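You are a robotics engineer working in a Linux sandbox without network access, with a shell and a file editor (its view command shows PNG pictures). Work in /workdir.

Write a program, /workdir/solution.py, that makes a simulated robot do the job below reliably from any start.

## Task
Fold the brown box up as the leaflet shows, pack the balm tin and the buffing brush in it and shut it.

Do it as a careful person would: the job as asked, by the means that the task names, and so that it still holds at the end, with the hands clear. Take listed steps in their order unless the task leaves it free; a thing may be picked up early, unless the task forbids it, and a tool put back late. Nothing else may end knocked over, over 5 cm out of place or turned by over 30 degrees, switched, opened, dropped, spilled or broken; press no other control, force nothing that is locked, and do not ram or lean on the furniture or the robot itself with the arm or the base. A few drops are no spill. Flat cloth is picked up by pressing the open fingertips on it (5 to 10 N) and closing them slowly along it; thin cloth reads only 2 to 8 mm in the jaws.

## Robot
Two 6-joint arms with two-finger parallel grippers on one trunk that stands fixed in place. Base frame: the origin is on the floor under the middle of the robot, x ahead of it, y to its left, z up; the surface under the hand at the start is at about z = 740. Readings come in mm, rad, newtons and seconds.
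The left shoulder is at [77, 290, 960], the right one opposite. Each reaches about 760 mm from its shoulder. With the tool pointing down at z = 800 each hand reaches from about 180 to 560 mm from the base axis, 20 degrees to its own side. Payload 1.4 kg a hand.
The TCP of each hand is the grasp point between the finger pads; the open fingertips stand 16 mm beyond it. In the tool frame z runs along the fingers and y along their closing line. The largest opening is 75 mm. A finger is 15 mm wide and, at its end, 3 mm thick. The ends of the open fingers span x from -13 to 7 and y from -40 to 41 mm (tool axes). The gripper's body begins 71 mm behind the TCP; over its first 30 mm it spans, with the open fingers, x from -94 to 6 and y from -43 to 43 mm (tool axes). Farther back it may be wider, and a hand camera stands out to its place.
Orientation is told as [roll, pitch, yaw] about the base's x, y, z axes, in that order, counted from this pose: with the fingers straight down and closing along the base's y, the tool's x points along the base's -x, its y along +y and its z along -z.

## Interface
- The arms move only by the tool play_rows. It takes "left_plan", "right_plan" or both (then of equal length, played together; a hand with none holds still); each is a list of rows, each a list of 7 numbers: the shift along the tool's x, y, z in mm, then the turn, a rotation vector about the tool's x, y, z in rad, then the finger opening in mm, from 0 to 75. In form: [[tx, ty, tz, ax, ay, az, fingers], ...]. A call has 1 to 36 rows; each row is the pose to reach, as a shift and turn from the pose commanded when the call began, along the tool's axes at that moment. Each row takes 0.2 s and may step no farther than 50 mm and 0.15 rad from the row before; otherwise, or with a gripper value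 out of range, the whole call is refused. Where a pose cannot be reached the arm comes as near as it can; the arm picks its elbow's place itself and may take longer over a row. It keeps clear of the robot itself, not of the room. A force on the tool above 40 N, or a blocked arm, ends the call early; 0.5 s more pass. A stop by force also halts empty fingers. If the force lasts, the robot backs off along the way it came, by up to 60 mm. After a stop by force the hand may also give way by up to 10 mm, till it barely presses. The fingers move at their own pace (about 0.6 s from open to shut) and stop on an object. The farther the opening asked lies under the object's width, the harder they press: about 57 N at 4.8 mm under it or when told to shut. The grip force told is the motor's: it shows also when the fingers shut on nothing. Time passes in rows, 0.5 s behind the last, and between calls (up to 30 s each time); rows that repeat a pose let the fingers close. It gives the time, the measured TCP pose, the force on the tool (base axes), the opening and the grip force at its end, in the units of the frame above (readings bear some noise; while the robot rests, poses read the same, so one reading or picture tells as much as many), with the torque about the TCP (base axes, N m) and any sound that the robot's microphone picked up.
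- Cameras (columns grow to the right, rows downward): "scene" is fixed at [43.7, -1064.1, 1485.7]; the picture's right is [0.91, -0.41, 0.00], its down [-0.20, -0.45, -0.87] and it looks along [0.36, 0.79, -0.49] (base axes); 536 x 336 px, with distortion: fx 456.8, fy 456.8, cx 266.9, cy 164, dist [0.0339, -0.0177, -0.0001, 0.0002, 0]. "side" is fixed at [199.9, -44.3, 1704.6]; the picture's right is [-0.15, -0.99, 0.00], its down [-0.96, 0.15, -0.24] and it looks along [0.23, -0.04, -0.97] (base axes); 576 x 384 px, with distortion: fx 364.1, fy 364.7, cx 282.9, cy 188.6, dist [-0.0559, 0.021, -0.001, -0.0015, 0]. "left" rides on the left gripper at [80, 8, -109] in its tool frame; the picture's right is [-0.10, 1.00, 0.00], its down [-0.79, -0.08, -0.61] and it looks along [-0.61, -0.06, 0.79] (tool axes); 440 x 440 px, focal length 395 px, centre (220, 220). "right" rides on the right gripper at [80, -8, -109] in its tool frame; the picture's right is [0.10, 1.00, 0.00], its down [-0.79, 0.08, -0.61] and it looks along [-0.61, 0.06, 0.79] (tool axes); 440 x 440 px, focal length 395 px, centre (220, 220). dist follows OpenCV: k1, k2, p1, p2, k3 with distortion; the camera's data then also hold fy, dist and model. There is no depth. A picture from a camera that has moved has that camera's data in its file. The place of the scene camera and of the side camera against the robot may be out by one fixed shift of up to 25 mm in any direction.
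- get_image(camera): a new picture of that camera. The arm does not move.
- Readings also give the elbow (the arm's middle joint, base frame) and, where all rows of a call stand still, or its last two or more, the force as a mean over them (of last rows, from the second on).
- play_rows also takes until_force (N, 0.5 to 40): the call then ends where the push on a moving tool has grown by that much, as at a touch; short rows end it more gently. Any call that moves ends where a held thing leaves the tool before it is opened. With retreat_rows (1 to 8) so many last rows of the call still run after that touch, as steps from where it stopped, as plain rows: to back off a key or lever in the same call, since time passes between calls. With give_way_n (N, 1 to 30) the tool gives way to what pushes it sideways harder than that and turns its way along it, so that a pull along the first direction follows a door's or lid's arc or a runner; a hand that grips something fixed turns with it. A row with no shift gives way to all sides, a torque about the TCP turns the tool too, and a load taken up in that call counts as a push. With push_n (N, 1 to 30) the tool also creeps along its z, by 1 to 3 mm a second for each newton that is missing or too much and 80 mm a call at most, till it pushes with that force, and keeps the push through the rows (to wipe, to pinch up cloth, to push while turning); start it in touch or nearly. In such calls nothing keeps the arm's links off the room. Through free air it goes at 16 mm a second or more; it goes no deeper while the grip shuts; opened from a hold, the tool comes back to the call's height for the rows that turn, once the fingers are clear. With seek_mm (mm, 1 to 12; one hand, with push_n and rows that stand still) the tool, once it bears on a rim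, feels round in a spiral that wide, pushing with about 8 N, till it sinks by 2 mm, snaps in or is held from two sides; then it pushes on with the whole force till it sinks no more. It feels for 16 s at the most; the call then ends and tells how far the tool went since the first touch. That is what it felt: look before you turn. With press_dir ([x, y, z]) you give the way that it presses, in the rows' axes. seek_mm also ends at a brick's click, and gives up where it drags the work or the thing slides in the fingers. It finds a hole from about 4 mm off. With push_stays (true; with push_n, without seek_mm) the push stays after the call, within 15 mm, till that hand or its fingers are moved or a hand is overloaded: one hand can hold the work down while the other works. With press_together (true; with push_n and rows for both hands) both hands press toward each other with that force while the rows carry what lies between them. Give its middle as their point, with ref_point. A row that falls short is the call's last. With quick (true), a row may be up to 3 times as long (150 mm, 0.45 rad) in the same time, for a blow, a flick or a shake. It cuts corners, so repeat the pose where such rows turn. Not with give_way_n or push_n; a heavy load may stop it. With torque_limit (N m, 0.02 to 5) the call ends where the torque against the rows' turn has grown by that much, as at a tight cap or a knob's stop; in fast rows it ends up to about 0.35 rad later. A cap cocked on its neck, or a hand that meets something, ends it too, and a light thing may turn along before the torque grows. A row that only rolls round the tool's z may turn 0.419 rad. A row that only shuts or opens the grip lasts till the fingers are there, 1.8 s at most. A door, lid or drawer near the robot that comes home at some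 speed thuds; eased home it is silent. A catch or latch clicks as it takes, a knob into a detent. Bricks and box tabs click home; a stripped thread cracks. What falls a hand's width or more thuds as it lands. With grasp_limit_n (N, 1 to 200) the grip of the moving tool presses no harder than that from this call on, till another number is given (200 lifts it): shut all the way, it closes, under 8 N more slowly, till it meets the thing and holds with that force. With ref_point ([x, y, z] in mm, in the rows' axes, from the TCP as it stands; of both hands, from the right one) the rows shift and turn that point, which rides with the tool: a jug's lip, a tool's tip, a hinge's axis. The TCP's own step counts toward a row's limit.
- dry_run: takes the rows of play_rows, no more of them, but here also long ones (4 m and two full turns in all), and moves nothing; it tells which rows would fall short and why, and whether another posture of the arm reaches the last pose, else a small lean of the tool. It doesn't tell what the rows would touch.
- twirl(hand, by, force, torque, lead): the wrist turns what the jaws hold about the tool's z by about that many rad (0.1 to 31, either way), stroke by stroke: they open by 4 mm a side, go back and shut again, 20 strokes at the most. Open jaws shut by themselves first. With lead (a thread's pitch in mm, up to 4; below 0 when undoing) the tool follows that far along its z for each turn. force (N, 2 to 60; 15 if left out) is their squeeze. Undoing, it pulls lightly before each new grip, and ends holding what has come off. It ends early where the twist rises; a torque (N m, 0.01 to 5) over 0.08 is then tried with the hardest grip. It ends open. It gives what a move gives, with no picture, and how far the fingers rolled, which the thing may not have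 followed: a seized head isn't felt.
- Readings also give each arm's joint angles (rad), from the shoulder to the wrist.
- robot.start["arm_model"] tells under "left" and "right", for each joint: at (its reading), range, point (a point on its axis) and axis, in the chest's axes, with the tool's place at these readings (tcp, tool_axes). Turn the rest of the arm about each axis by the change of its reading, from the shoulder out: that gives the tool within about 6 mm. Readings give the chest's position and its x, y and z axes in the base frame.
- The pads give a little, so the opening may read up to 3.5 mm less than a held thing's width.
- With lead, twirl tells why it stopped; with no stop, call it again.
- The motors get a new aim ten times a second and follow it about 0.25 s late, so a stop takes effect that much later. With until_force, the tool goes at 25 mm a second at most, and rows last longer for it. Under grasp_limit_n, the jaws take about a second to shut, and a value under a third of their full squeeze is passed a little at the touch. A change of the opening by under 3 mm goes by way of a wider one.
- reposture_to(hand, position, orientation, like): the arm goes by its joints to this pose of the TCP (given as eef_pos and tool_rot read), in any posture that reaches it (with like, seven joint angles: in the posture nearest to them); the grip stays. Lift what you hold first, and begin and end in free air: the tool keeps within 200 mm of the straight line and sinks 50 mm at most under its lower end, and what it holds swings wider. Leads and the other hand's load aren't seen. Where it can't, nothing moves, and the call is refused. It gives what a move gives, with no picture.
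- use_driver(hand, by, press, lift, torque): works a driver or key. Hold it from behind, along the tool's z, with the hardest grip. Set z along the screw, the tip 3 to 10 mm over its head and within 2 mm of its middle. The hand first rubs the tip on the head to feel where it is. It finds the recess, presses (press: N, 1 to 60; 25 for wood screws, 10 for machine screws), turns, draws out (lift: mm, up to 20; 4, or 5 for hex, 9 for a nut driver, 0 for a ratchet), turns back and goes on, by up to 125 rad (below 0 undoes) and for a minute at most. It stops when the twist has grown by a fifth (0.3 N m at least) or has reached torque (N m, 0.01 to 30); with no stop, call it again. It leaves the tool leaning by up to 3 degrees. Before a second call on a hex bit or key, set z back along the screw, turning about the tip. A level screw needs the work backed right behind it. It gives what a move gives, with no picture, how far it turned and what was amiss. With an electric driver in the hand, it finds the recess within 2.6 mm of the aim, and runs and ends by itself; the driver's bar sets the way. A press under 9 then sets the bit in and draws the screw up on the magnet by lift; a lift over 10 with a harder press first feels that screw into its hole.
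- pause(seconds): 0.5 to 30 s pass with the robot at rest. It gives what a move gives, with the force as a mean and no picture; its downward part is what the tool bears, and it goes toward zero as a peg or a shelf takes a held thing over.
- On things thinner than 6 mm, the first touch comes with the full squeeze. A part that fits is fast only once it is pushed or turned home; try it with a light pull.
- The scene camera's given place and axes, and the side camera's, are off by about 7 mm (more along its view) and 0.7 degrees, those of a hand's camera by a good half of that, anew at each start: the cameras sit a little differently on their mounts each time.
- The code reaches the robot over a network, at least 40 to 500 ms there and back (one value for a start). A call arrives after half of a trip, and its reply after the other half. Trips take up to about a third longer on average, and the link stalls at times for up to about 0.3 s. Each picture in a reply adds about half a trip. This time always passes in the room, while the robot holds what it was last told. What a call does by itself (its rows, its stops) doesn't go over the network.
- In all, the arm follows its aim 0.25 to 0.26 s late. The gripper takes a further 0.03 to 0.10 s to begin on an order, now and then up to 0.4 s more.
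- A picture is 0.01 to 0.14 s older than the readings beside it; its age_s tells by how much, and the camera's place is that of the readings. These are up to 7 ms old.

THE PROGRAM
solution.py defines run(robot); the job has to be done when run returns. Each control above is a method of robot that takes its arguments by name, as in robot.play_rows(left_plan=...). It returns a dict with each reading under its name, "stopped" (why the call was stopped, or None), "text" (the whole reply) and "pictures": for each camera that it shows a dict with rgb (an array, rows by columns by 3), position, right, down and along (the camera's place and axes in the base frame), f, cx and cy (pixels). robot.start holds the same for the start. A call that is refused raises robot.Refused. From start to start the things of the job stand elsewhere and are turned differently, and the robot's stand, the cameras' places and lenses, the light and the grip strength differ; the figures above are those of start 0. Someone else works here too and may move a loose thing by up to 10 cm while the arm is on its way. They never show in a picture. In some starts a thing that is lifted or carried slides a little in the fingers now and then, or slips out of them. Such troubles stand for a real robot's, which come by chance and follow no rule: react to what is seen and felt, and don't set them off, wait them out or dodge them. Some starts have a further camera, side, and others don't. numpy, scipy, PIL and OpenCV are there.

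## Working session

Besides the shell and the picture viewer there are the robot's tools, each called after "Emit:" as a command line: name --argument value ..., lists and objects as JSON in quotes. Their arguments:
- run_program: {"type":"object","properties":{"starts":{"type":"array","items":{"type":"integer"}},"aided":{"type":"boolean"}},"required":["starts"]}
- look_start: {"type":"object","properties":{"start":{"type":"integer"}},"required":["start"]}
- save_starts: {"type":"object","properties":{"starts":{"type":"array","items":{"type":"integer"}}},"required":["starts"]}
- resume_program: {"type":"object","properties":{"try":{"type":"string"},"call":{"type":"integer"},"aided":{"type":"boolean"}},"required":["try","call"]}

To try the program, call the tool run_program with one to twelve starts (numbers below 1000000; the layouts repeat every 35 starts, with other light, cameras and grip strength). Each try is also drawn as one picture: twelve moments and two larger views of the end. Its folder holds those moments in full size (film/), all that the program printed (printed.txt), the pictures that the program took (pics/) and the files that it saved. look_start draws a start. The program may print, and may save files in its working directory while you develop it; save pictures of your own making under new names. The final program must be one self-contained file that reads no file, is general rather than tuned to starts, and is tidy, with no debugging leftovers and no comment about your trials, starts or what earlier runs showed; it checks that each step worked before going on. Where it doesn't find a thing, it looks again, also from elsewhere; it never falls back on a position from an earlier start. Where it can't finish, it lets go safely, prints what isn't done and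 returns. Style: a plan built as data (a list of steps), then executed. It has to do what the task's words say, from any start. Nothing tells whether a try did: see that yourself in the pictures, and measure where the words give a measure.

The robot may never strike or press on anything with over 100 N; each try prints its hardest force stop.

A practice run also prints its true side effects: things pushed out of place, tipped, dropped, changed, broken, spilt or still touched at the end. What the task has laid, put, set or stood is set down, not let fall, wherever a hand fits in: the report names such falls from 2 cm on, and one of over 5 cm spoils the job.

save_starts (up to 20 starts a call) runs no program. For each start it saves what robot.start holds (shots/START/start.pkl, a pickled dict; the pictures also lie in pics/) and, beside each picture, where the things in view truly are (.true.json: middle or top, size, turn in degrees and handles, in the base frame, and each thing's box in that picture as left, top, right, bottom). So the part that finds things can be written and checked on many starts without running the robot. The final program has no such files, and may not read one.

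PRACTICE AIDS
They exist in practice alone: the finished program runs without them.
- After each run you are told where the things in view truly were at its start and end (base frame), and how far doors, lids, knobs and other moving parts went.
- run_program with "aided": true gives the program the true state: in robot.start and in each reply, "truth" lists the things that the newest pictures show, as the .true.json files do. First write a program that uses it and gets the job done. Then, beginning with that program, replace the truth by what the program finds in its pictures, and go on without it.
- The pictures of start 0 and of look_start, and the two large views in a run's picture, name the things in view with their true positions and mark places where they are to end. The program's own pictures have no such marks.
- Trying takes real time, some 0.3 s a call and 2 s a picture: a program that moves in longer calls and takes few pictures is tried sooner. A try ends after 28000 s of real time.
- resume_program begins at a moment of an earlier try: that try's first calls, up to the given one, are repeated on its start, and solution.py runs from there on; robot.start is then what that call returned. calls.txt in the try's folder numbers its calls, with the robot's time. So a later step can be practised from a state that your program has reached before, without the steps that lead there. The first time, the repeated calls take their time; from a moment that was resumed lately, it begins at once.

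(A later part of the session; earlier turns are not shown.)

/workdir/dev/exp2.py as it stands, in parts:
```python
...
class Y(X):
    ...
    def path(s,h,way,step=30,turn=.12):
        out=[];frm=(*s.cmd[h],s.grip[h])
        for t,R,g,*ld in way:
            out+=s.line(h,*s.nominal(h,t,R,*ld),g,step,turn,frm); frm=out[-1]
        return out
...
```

Emit:
run_program --starts '[280,291,267,281,286,289]'

```text
start 280: the program ran to its end; ended at 1668 s after 716 calls; force stops 0; side effects: none; picture: runs/102_start280/film.png
truly, at the start (base frame, mm): brown box middle [440.0, -101.0, 741.0], turned -148.0 degrees; balm tin middle [366.0, 123.0, 752.0], turned 37.0 degrees; brown box inside top [441.0, -103.0, 743.0], turned -148.0 degrees; buffing brush middle [637.0, 54.0, 754.0], turned 19.0 degrees; brown box right side middle [344.0, -161.0, 741.0], turned to 0.0 degrees (shut 90.0, open 0.0); brown box right back ear middle [394.0, -240.0, 741.0], turned to 0.0 degrees (shut 90.0, open 0.0); brown box inner wall middle [364.0, 19.0, 741.0], turned to 0.0 degrees (shut 90.0, open 0.0); brown box wall top middle [377.0, -1.0, 741.0], turned to -0.0 degrees (shut 90.0, open 0.0); brown box right front ear middle [294.0, -81.0, 741.0], turned to -0.0 degrees (shut 90.0, open 0.0); brown box front wall middle [391.0, -22.0, 741.0], turned to -0.0 degrees (shut 90.0, open 0.0); brown box back wall middle [490.0, -180.0, 741.0], turned to -0.0 degrees (shut 90.0, open 0.0); brown box right lid wing middle [450.0, -312.0, 741.0], turned to 0.0 degrees (shut 90.0, open 0.0); brown box left front ear middle [485.0, 39.0, 741.0], turned to -0.0 degrees (shut 90.0, open 0.0); brown box lid middle [536.0, -255.0, 741.0], turned to 0.0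 degrees (shut 90.0, open 0.0); brown box left side middle [536.0, -41.0, 741.0], turned to 0.0 degrees (shut 90.0, open 0.0); brown box left back ear middle [585.0, -120.0, 741.0], turned to 0.0 degrees (shut 90.0, open 0.0)
truly, at the end (base frame, mm): brown box middle [396.0, -206.0, 741.0], turned -6.0 degrees; balm tin middle [435.0, -200.0, 755.0], turned 137.0 degrees; brown box inside top [396.0, -205.0, 743.0], turned -6.0 degrees; buffing brush middle [354.0, -198.0, 757.0], turned 83.0 degrees; buckle tab middle [380.0, -666.0, 755.0], turned -90.0 degrees; strap rest middle [380.0, -668.0, 746.0], turned -90.0 degrees
truly, parts that move: brown box right side turns from 90 (shut) to 0 (open) degrees: 0 at the start, 0 to 147.1 on the way, 89.7 at the end; brown box right back ear turns from 90 (shut) to 0 (open) degrees: 0 at the start, -26.3 to 149.4 on the way, 89.3 at the end; brown box inner wall turns from 90 (shut) to 0 (open) degrees: 0 at the start, -0.1 to 123.9 on the way, 98.4 at the end; brown box wall top turns from 90 (shut) to 0 (open) degrees: -0 at the start, -10.3 to 82.6 on the way, 80.5 at the end; brown box right front ear turns from 90 (shut) to 0 (open) degrees: -0 at the start, -25.8 to 141.7 on the way, 89.5 at the end; brown box front wall turns from 90 (shut) to 0 (open) degrees: -0 at the start, -0.3 to 92 on the way, 89.4 at the end; brown box back wall turns from 90 (shut) to 0 (open) degrees: -0 at the start, -1.7 to 90.7 on the way, 87.2 at the end; brown box right lid wing turns from 90 (shut) to 0 (open) degrees: 0 at the start, 0 to 156.1 on the way, 91.9 at the end
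Done: the sides are folded up.
Done: the ears are folded in.
While about to roll the front wall over: the inner wall did not go down.
Done: the front wall is rolled over.
Done: the lid's wings are folded up.
Done: the lid's flap is folded up.
Done: the tin and the brush are packed.
Done: the lid is shut.

start 291: the program ran to its end; ended at 1532 s after 680 calls; force stops 3, the hardest at 40 N; side effects: none; picture: runs/102_start291/film.png
truly, at the start (base frame, mm): brown box middle [466.0, -161.0, 741.0], turned 176.0 degrees; balm tin middle [588.0, 85.0, 752.0], turned 172.0 degrees; brown box inside top [466.0, -163.0, 743.0], turned 176.0 degrees; buffing brush middle [467.0, 132.0, 754.0], turned -129.0 degrees; brown box right lid wing middle [350.0, -337.0, 741.0], turned to 0.0 degrees (shut 90.0, open 0.0); buckle tab middle [330.0, -666.0, 755.0], turned -90.0 degrees; strap rest middle [330.0, -668.0, 746.0], turned -90.0 degrees; brown box lid flap middle [447.0, -425.0, 741.0], turned to 0.0 degrees (shut 90.0, open 0.0); brown box lid middle [453.0, -342.0, 741.0], turned to 0.0 degrees (shut 90.0, open 0.0); brown box right back ear middle [347.0, -245.0, 741.0], turned to 0.0 degrees (shut 90.0, open 0.0); brown box back wall middle [459.0, -254.0, 741.0], turned to -0.0 degrees (shut 90.0, open 0.0); brown box left lid wing middle [556.0, -352.0, 741.0], turned to 0.0 degrees (shut 90.0, open 0.0); brown box right side middle [353.0, -153.0, 741.0], turned to 0.0 degrees (shut 90.0, open 0.0)
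truly, at the end (base frame, mm): brown box middle [364.0, 32.0, 741.0], turned 177.0 degrees; brown box inside top [364.0, 30.0, 743.0], turned 177.0 degrees; buffing brush middle [406.0, 22.0, 757.0], turned 87.0 degrees; buckle tab middle [330.0, -666.0, 755.0], turned -90.0 degrees; strap rest middle [330.0, -668.0, 746.0], turned -90.0 degrees
truly, parts that move: brown box right lid wing turns from 90 (shut) to 0 (open) degrees: 0 at the start, 0 to 156.3 on the way, 92.2 at the end; brown box lid flap turns from 90 (shut) to 0 (open) degrees: 0 at the start, 0 to 117.8 on the way, 84 at the end; brown box lid turns from 90 (shut) to 0 (open) degrees: 0 at the start, -1.4 to 95.7 on the way, 95.6 at the end; brown box right back ear turns from 90 (shut) to 0 (open) degrees: 0 at the start, -23.8 to 151.2 on the way, 89.3 at the end; brown box back wall turns from 90 (shut) to 0 (open) degrees: -0 at the start, -2 to 90.7 on the way, 87.2 at the end; brown box left lid wing turns from 90 (shut) to 0 (open) degrees: 0 at the start, 0 to 148.9 on the way, 88 at the end; brown box right side turns from 90 (shut) to 0 (open) degrees: 0 at the start, 0 to 146.3 on the way, 89.8 at the end; brown box inner wall turns from 90 (shut) to 0 (open) degrees: 0 at the start, -0.1 to 122.9 on the way, 97.8 at the end
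Done: the sides are folded up.
Done: the ears are folded in.
Done: the front wall is rolled over.
While about to lift the right wing off the table: the right arm stopped (stopped in row 1 (right hand): the force on the tool passed its limit at 40 N (the readings are from after the stop); the commanded pose is now the measured one).
While about to lift the right wing off the table: the right arm stopped (stopped in row 1 (right hand): the force on the tool passed its limit at 40 N (the readings are from after the stop); the commanded pose is now the measured one).
While about to lift the right wing off the table: the right arm stopped (stopped in row 1 (right hand): the force on the tool passed its limit at 40 N (the readings are from after the stop); the commanded pose is now the measured one).
Done: the lid's wings are folded up.
Done: the lid's flap is folded up.
Done: the tin and the brush are packed.
Done: the lid is shut.

start 267: the program ran to its end; ended at 1811 s after 726 calls; force stops 2, the hardest at 40 N; side effects: none; picture: runs/102_start267/film.png
truly, at the start (base frame, mm): brown box middle [346.0, -163.0, 741.0], turned -157.0 degrees; balm tin middle [261.0, 89.0, 752.0], turned -95.0 degrees; brown box inside top [347.0, -165.0, 743.0], turned -157.0 degrees; buffing brush middle [382.0, 73.0, 754.0], turned 140.0 degrees; brown box right back ear middle [278.0, -293.0, 741.0], turned to 0.0 degrees (shut 90.0, open 0.0); brown box back wall middle [382.0, -249.0, 741.0], turned to -0.0 degrees (shut 90.0, open 0.0); brown box right side middle [242.0, -207.0, 741.0], turned to 0.0 degrees (shut 90.0, open 0.0); brown box inner wall middle [291.0, -32.0, 741.0], turned to 0.0 degrees (shut 90.0, open 0.0); brown box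 wall top middle [300.0, -54.0, 741.0], turned to -0.0 degrees (shut 90.0, open 0.0); brown box right lid wing middle [322.0, -373.0, 741.0], turned to 0.0 degrees (shut 90.0, open 0.0); brown box lid middle [416.0, -331.0, 741.0], turned to 0.0 degrees (shut 90.0, open 0.0); brown box front wall middle [310.0, -77.0, 741.0], turned to -0.0 degrees (shut 90.0, open 0.0); brown box left front ear middle [413.0, -32.0, 741.0], turned to -0.0 degrees (shut 90.0, open 0.0); brown box right front ear middle [205.0, -119.0, 741.0], turned to -0.0 degrees (shut 90.0, open 0.0); brown box left back ear middle [486.0, -205.0, 741.0], turned to 0.0 degrees (shut 90.0, open 0.0); brown box left side middle [450.0, -120.0, 741.0], turned to 0.0 degrees (shut 90.0, open 0.0)
truly, at the end (base frame, mm): brown box middle [329.0, 17.0, 741.0], turned 177.0 degrees; balm tin middle [362.0, 39.0, 755.0], turned 171.0 degrees; brown box inside top [329.0, 16.0, 743.0], turned 177.0 degrees; buckle tab middle [280.0, -666.0, 755.0], turned -90.0 degrees; strap rest middle [280.0, -668.0, 746.0], turned -90.0 degrees
truly, parts that move: brown box right back ear turns from 90 (shut) to 0 (open) degrees: 0 at the start, -29.5 to 147.4 on the way, 89.3 at the end; brown box back wall turns from 90 (shut) to 0 (open) degrees: -0 at the start, -1.6 to 90.7 on the way, 87.2 at the end; brown box right side turns from 90 (shut) to 0 (open) degrees: 0 at the start, 0 to 148.5 on the way, 89.8 at the end; brown box inner wall turns from 90 (shut) to 0 (open) degrees: 0 at the start, 0 to 111.3 on the way, 90.6 at the end; brown box wall top turns from 90 (shut) to 0 (open) degrees: -0 at the start, -0 to 97.5 on the way, 88.5 at the end; brown box right lid wing turns from 90 (shut) to 0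 (open) degrees: 0 at the start, 0 to 154.2 on the way, 90.7 at the end; brown box lid turns from 90 (shut) to 0 (open) degrees: 0 at the start, -2.2 to 95.7 on the way, 95.6 at the end; brown box front wall turns from 90 (shut) to 0 (open) degrees: -0 at the start, -0.3 to 92.1 on the way, 89.3 at the end
Done: the sides are folded up.
Done: the ears are folded in.
While about to roll the front wall over: the hands would be in each other's way.
While about to roll the front wall over: the hands would be in each other's way.
While about to roll the front wall over: the hands would be in each other's way.
While about to roll the front wall over: the left arm stopped (stopped in row 3 (left hand): the force on the tool passed its limit at 40 N (the readings are from after the stop); the commanded pose is now the measured one).
Done: the front wall is rolled over.
While about to lift the left wing off the table: the right arm stopped (stopped in row 1 (right hand): the force on the tool passed its limit at 40 N (the readings are from after the stop); the commanded pose is now the measured one).
Done: the lid's wings are folded up.
Done: the lid's flap is folded up.
Done: the tin and the brush are packed.
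Done: the lid is shut.

start 281: the program ran to its end; ended at 2053 s after 893 calls; force stops 4, the hardest at 40 N; side effects: none; picture: runs/102_start281/film.png
truly, at the start (base frame, mm): brown box middle [412.0, -324.0, 741.0], turned -2.0 degrees; balm tin middle [268.0, -36.0, 752.0], turned -130.0 degrees; brown box inside top [412.0, -322.0, 743.0], turned -2.0 degrees; buffing brush middle [490.0, 17.0, 754.0], turned -149.0 degrees; brown box left front ear middle [296.0, -416.0, 741.0], turned to -0.0 degrees (shut 90.0, open 0.0); brown box front wall middle [409.0, -417.0, 741.0], turned to -0.0 degrees (shut 90.0, open 0.0); brown box wall top middle [408.0, -442.0, 741.0], turned to -0.0 degrees (shut 90.0, open 0.0); brown box left side middle [299.0, -320.0, 741.0], turned to 0.0 degrees (shut 90.0, open 0.0); brown box inner wall middle [407.0, -467.0, 741.0], turned to 0.0 degrees (shut 90.0, open 0.0); brown box left back ear middle [302.0, -228.0, 741.0], turned to 0.0 degrees (shut 90.0, open 0.0); brown box back wall middle [415.0, -231.0, 741.0], turned to -0.0 degrees (shut 90.0, open 0.0); brown box right front ear middle [521.0, -423.0, 741.0], turned to -0.0 degrees (shut 90.0, open 0.0); brown box right side middle [525.0, -328.0, 741.0], turned to 0.0 degrees (shut 90.0, open 0.0); brown box right back ear middle [528.0, -236.0, 741.0], turned to 0.0 degrees (shut 90.0, open 0.0); brown box left lid wing middle [315.0, -137.0, 741.0], turned to 0.0 degrees (shut 90.0, open 0.0); brown box lid middle [418.0, -143.0, 741.0], turned to 0.0 degrees (shut 90.0, open 0.0)
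truly, at the end (base frame, mm): brown box middle [338.0, 27.0, 741.0], turned 178.0 degrees; balm tin middle [302.0, 51.0, 755.0], turned 88.0 degrees; brown box inside top [338.0, 26.0, 743.0], turned 178.0 degrees; buffing brush middle [331.0, -9.0, 757.0], turned -1.0 degrees
truly, parts that move: brown box left front ear turns from 90 (shut) to 0 (open) degrees: -0 at the start, -25.4 to 146.8 on the way, 89.5 at the end; brown box front wall turns from 90 (shut) to 0 (open) degrees: -0 at the start, -0.6 to 91.6 on the way, 89.3 at the end; brown box wall top turns from 90 (shut) to 0 (open) degrees: -0 at the start, -0.5 to 87.5 on the way, 85.9 at the end; brown box left side turns from 90 (shut) to 0 (open) degrees: 0 at the start, 0 to 146.9 on the way, 89.8 at the end; brown box inner wall turns from 90 (shut) to 0 (open) degrees: 0 at the start, 0 to 109.8 on the way, 93.1 at the end; brown box left back ear turns from 90 (shut) to 0 (open) degrees: 0 at the start, -25.8 to 159 on the way, 89.3 at the end; brown box back wall turns from 90 (shut) to 0 (open) degrees: -0 at the start, -2 to 90.9 on the way, 87.3 at the end; brown box right front ear turns from 90 (shut) to 0 (open) degrees: -0 at the start, -26.3 to 138.8 on the way, 89.5 at the end
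While about to lift the left side off the table: the finger missed the edge of the left side.
Done: the sides are folded up.
Done: the ears are folded in.
While about to lift the inner wall off the table: the right arm stopped (stopped in row 19 (right hand): the force on the tool passed its limit at 40 N (the readings are from after the stop); the commanded pose is now the measured one).
Done: the front wall is rolled over.
While about to lift the right wing off the table: the left arm stopped (stopped in row 1 (left hand): the force on the tool passed its limit at 40 N (the readings are from after the stop); the commanded pose is now the measured one).
While about to lift the right wing off the table: the left arm stopped (stopped in row 1 (left hand): the force on the tool passed its limit at 40 N (the readings are from after the stop); the commanded pose is now the measured one).
While about to lift the right wing off the table: the left arm stopped (stopped in row 1 (left hand): the force on the tool passed its limit at 40 N (the readings are from after the stop); the commanded pose is now the measured one).
Done: the lid's wings are folded up.
Done: the lid's flap is folded up.
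Done: the tin and the brush are packed.
Done: the lid is shut.

start 286: the program ran to its end; ended at 1650 s after 703 calls; force stops 0; side effects: none; picture: runs/102_start286/film.png
truly, at the start (base frame, mm): brown box middle [479.0, -288.0, 741.0], turned -173.0 degrees; balm tin middle [361.0, -30.0, 752.0], turned 99.0 degrees; brown box inside top [479.0, -290.0, 743.0], turned -173.0 degrees; buffing brush middle [479.0, -36.0, 754.0], turned 34.0 degrees; brown box right side middle [366.0, -302.0, 741.0], turned to 0.0 degrees (shut 90.0, open 0.0); brown box right front ear middle [355.0, -207.0, 741.0], turned to -0.0 degrees (shut 90.0, open 0.0); brown box right back ear middle [378.0, -394.0, 741.0], turned to 0.0 degrees (shut 90.0, open 0.0); brown box front wall middle [467.0, -196.0, 741.0], turned to -0.0 degrees (shut 90.0, open 0.0); brown box wall top middle [464.0, -171.0, 741.0], turned to -0.0 degrees (shut 90.0, open 0.0); brown box back wall middle [490.0, -381.0, 741.0], turned to -0.0 degrees (shut 90.0, open 0.0); brown box right lid wing middle [399.0, -483.0, 741.0], turned to 0.0 degrees (shut 90.0, open 0.0); brown box inner wall middle [461.0, -147.0, 741.0], turned to 0.0 degrees (shut 90.0, open 0.0); brown box lid middle [501.0, -468.0, 741.0], turned to 0.0 degrees (shut 90.0, open 0.0); brown box left side middle [591.0, -274.0, 741.0], turned to 0.0 degrees (shut 90.0, open 0.0); brown box left front ear middle [579.0, -180.0, 741.0], turned to -0.0 degrees (shut 90.0, open 0.0); brown box left back ear middle [602.0, -366.0, 741.0], turned to 0.0 degrees (shut 90.0, open 0.0)
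truly, at the end (base frame, mm): brown box middle [401.0, -113.0, 741.0], turned -14.0 degrees; balm tin middle [431.0, -144.0, 755.0], turned -78.0 degrees; brown box inside top [401.0, -111.0, 743.0], turned -14.0 degrees; buffing brush middle [357.0, -106.0, 757.0], turned 76.0 degrees
truly, parts that move: brown box right side turns from 90 (shut) to 0 (open) degrees: 0 at the start, 0 to 147.9 on the way, 89.7 at the end; brown box right front ear turns from 90 (shut) to 0 (open) degrees: -0 at the start, -27.8 to 147.5 on the way, 89.5 at the end; brown box right back ear turns from 90 (shut) to 0 (open) degrees: 0 at the start, -27.8 to 153.9 on the way, 89.3 at the end; brown box front wall turns from 90 (shut) to 0 (open) degrees: -0 at the start, -0.5 to 91.1 on the way, 89.3 at the end; brown box wall top turns from 90 (shut) to 0 (open) degrees: -0 at the start, -0 to 97.3 on the way, 91.1 at the end; brown box back wall turns from 90 (shut) to 0 (open) degrees: -0 at the start, -2.1 to 90.7 on the way, 87.2 at the end; brown box right lid wing turns from 90 (shut) to 0 (open) degrees: 0 at the start, 0 to 151.5 on the way, 89 at the end; brown box inner wall turns from 90 (shut) to 0 (open) degrees: 0 at the start, -0.2 to 111.2 on the way, 87.9 at the end
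Done: the sides are folded up.
Done: the ears are folded in.
Done: the front wall is rolled over.
Done: the lid's wings are folded up.
Done: the lid's flap is folded up.
While about to pack the tin: the tin is not where it was.
Done: the tin and the brush are packed.
Done: the lid is shut.

start 289: the program ran to its end; ended at 1644 s after 695 calls; force stops 0; side effects: none; picture: runs/102_start289/film.png
truly, at the start (base frame, mm): brown box middle [475.0, -56.0, 741.0], turned 161.0 degrees; balm tin middle [467.0, 187.0, 752.0], turned -96.0 degrees; brown box inside top [475.0, -58.0, 743.0], turned 161.0 degrees; buffing brush middle [631.0, 161.0, 754.0], turned -67.0 degrees; buckle tab middle [430.0, -616.0, 755.0], turned -90.0 degrees; strap rest middle [430.0, -618.0, 746.0], turned -90.0 degrees; brown box lid flap middle [389.0, -306.0, 741.0], turned to 0.0 degrees (shut 90.0, open 0.0); brown box lid middle [416.0, -227.0, 741.0], turned to -0.0 degrees (shut 90.0, open 0.0); brown box left lid wing middle [513.0, -264.0, 741.0], turned to 0.0 degrees (shut 90.0, open 0.0); washer rest middle [482.0, -785.0, 746.0], turned -90.0 degrees; brown box right lid wing middle [318.0, -196.0, 741.0], turned to 0.0 degrees (shut 90.0, open 0.0); backing strap middle [565.0, -780.0, 756.0], turned -90.0 degrees; brown box back wall middle [445.0, -144.0, 741.0], turned to -0.0 degrees (shut 90.0, open 0.0); face strap middle [680.0, -700.0, 754.0], turned -90.0 degrees; brown box left back ear middle [552.0, -180.0, 741.0], turned to 0.0 degrees (shut 90.0, open 0.0); strap rest middle [680.0, -700.0, 746.0], turned -90.0 degrees
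truly, at the end (base frame, mm): brown box middle [443.0, -118.0, 741.0], turned -10.0 degrees; balm tin middle [404.0, -132.0, 755.0], turned -47.0 degrees; brown box inside top [444.0, -117.0, 743.0], turned -10.0 degrees; buffing brush middle [475.0, -109.0, 757.0], turned 84.0 degrees; buckle tab middle [430.0, -616.0, 755.0], turned -90.0 degrees; strap rest middle [430.0, -618.0, 746.0], turned -90.0 degrees
truly, parts that move: brown box lid flap turns from 90 (shut) to 0 (open) degrees: 0 at the start, 0 to 124.9 on the way, 84.8 at the end; brown box lid turns from 90 (shut) to 0 (open) degrees: -0 at the start, -1.1 to 94.9 on the way, 94.9 at the end; brown box left lid wing turns from 90 (shut) to 0 (open) degrees: 0 at the start, 0 to 156.6 on the way, 92.2 at the end; brown box right lid wing turns from 90 (shut) to 0 (open) degrees: 0 at the start, 0 to 151.4 on the way, 89.4 at the end; brown box back wall turns from 90 (shut) to 0 (open) degrees: -0 at the start, -2.4 to 90.7 on the way, 87.8 at the end; brown box left back ear turns from 90 (shut) to 0 (open) degrees: 0 at the start, -25.2 to 161.1 on the way, 90 at the end; brown box right front ear turns from 90 (shut) to 0 (open) degrees: -0 at the start, -25.7 to 146.6 on the way, 89.5 at the end; brown box inner wall turns from 90 (shut) to 0 (open) degrees: 0 at the start, -0.1 to 122.7 on the way, 98.9 at the end
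Done: the sides are folded up.
Done: the ears are folded in.
Done: the front wall is rolled over.
Done: the lid's wings are folded up.
Done: the lid's flap is folded up.
While about to pack the brush: the fingers missed the brush.
While about to pack the brush: the left arm stopped (stopped in row 9 (left hand): the held thing left the tool; the commanded pose is now the measured one).
Done: the tin and the brush are packed.
Done: the lid is shut.
```

```bash
cd /workdir; cmp solution.py runs/102_start289/solution.py && echo same; python3 - <<'E'
from PIL import Image, ImageDraw
import glob,os
im=Image.new('RGB',(1800,1100))
for r,s in enumerate((291,267)):
    fs=sorted((f for f in glob.glob(f'runs/102_start{s}/pics/*.png') if 'scene' not in f),key=lambda f:int(os.path.basename(f).split('_')[0]))[-8:-2]
    for c,f in enumerate(fs):
        p=Image.open(f).convert('RGB').resize((300,300)); ImageDraw.Draw(p).text((4,4),f'{s} '+os.path.basename(f),fill='yellow'); im.paste(p,(c*300,r*300))
for i,s in enumerate((280,291,267,281,286,289)):
    p=Image.open(f'runs/102_start{s}/film.png').crop((0,600,640,1000)).resize((400,250)); ImageDraw.Draw(p).text((4,4),str(s),fill='white'); im.paste(p,(i%3*400,600+i//3*250))
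im.save('/tmp/last.png')
E
```

```text
same
```

View /tmp/last.png

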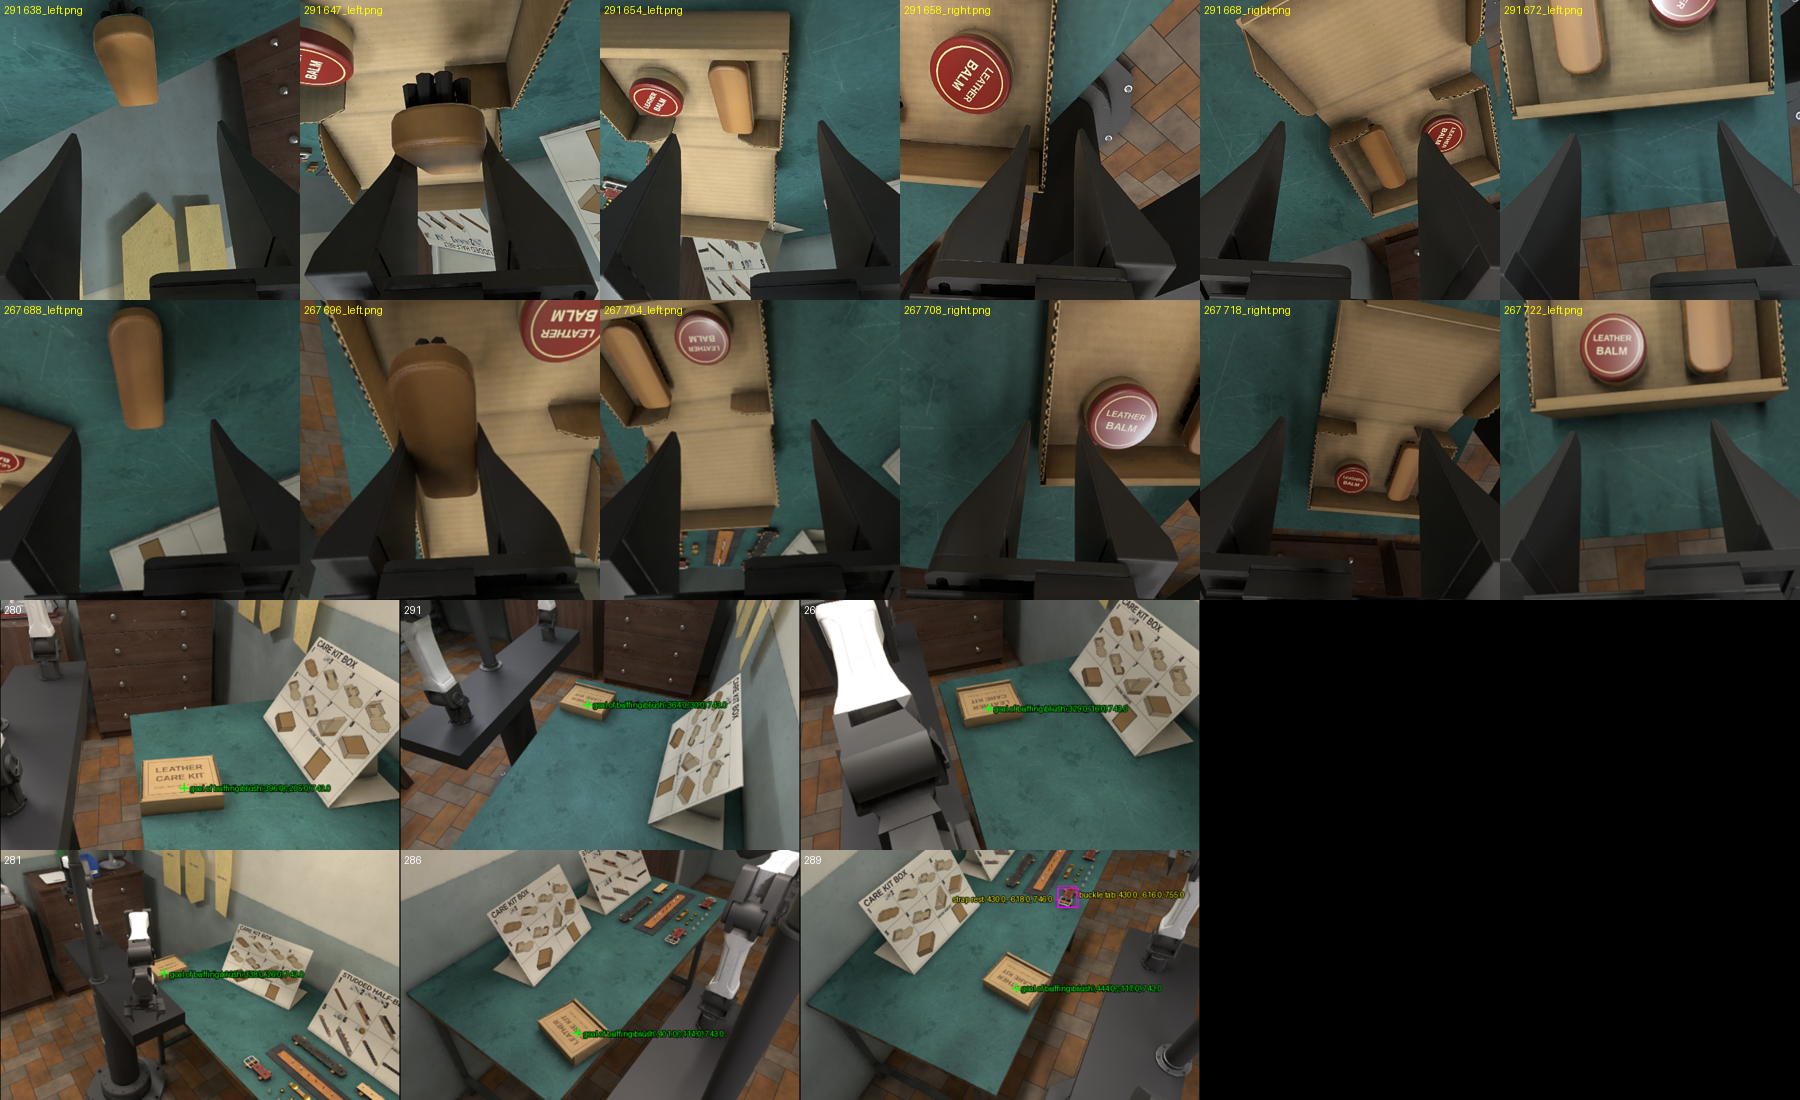

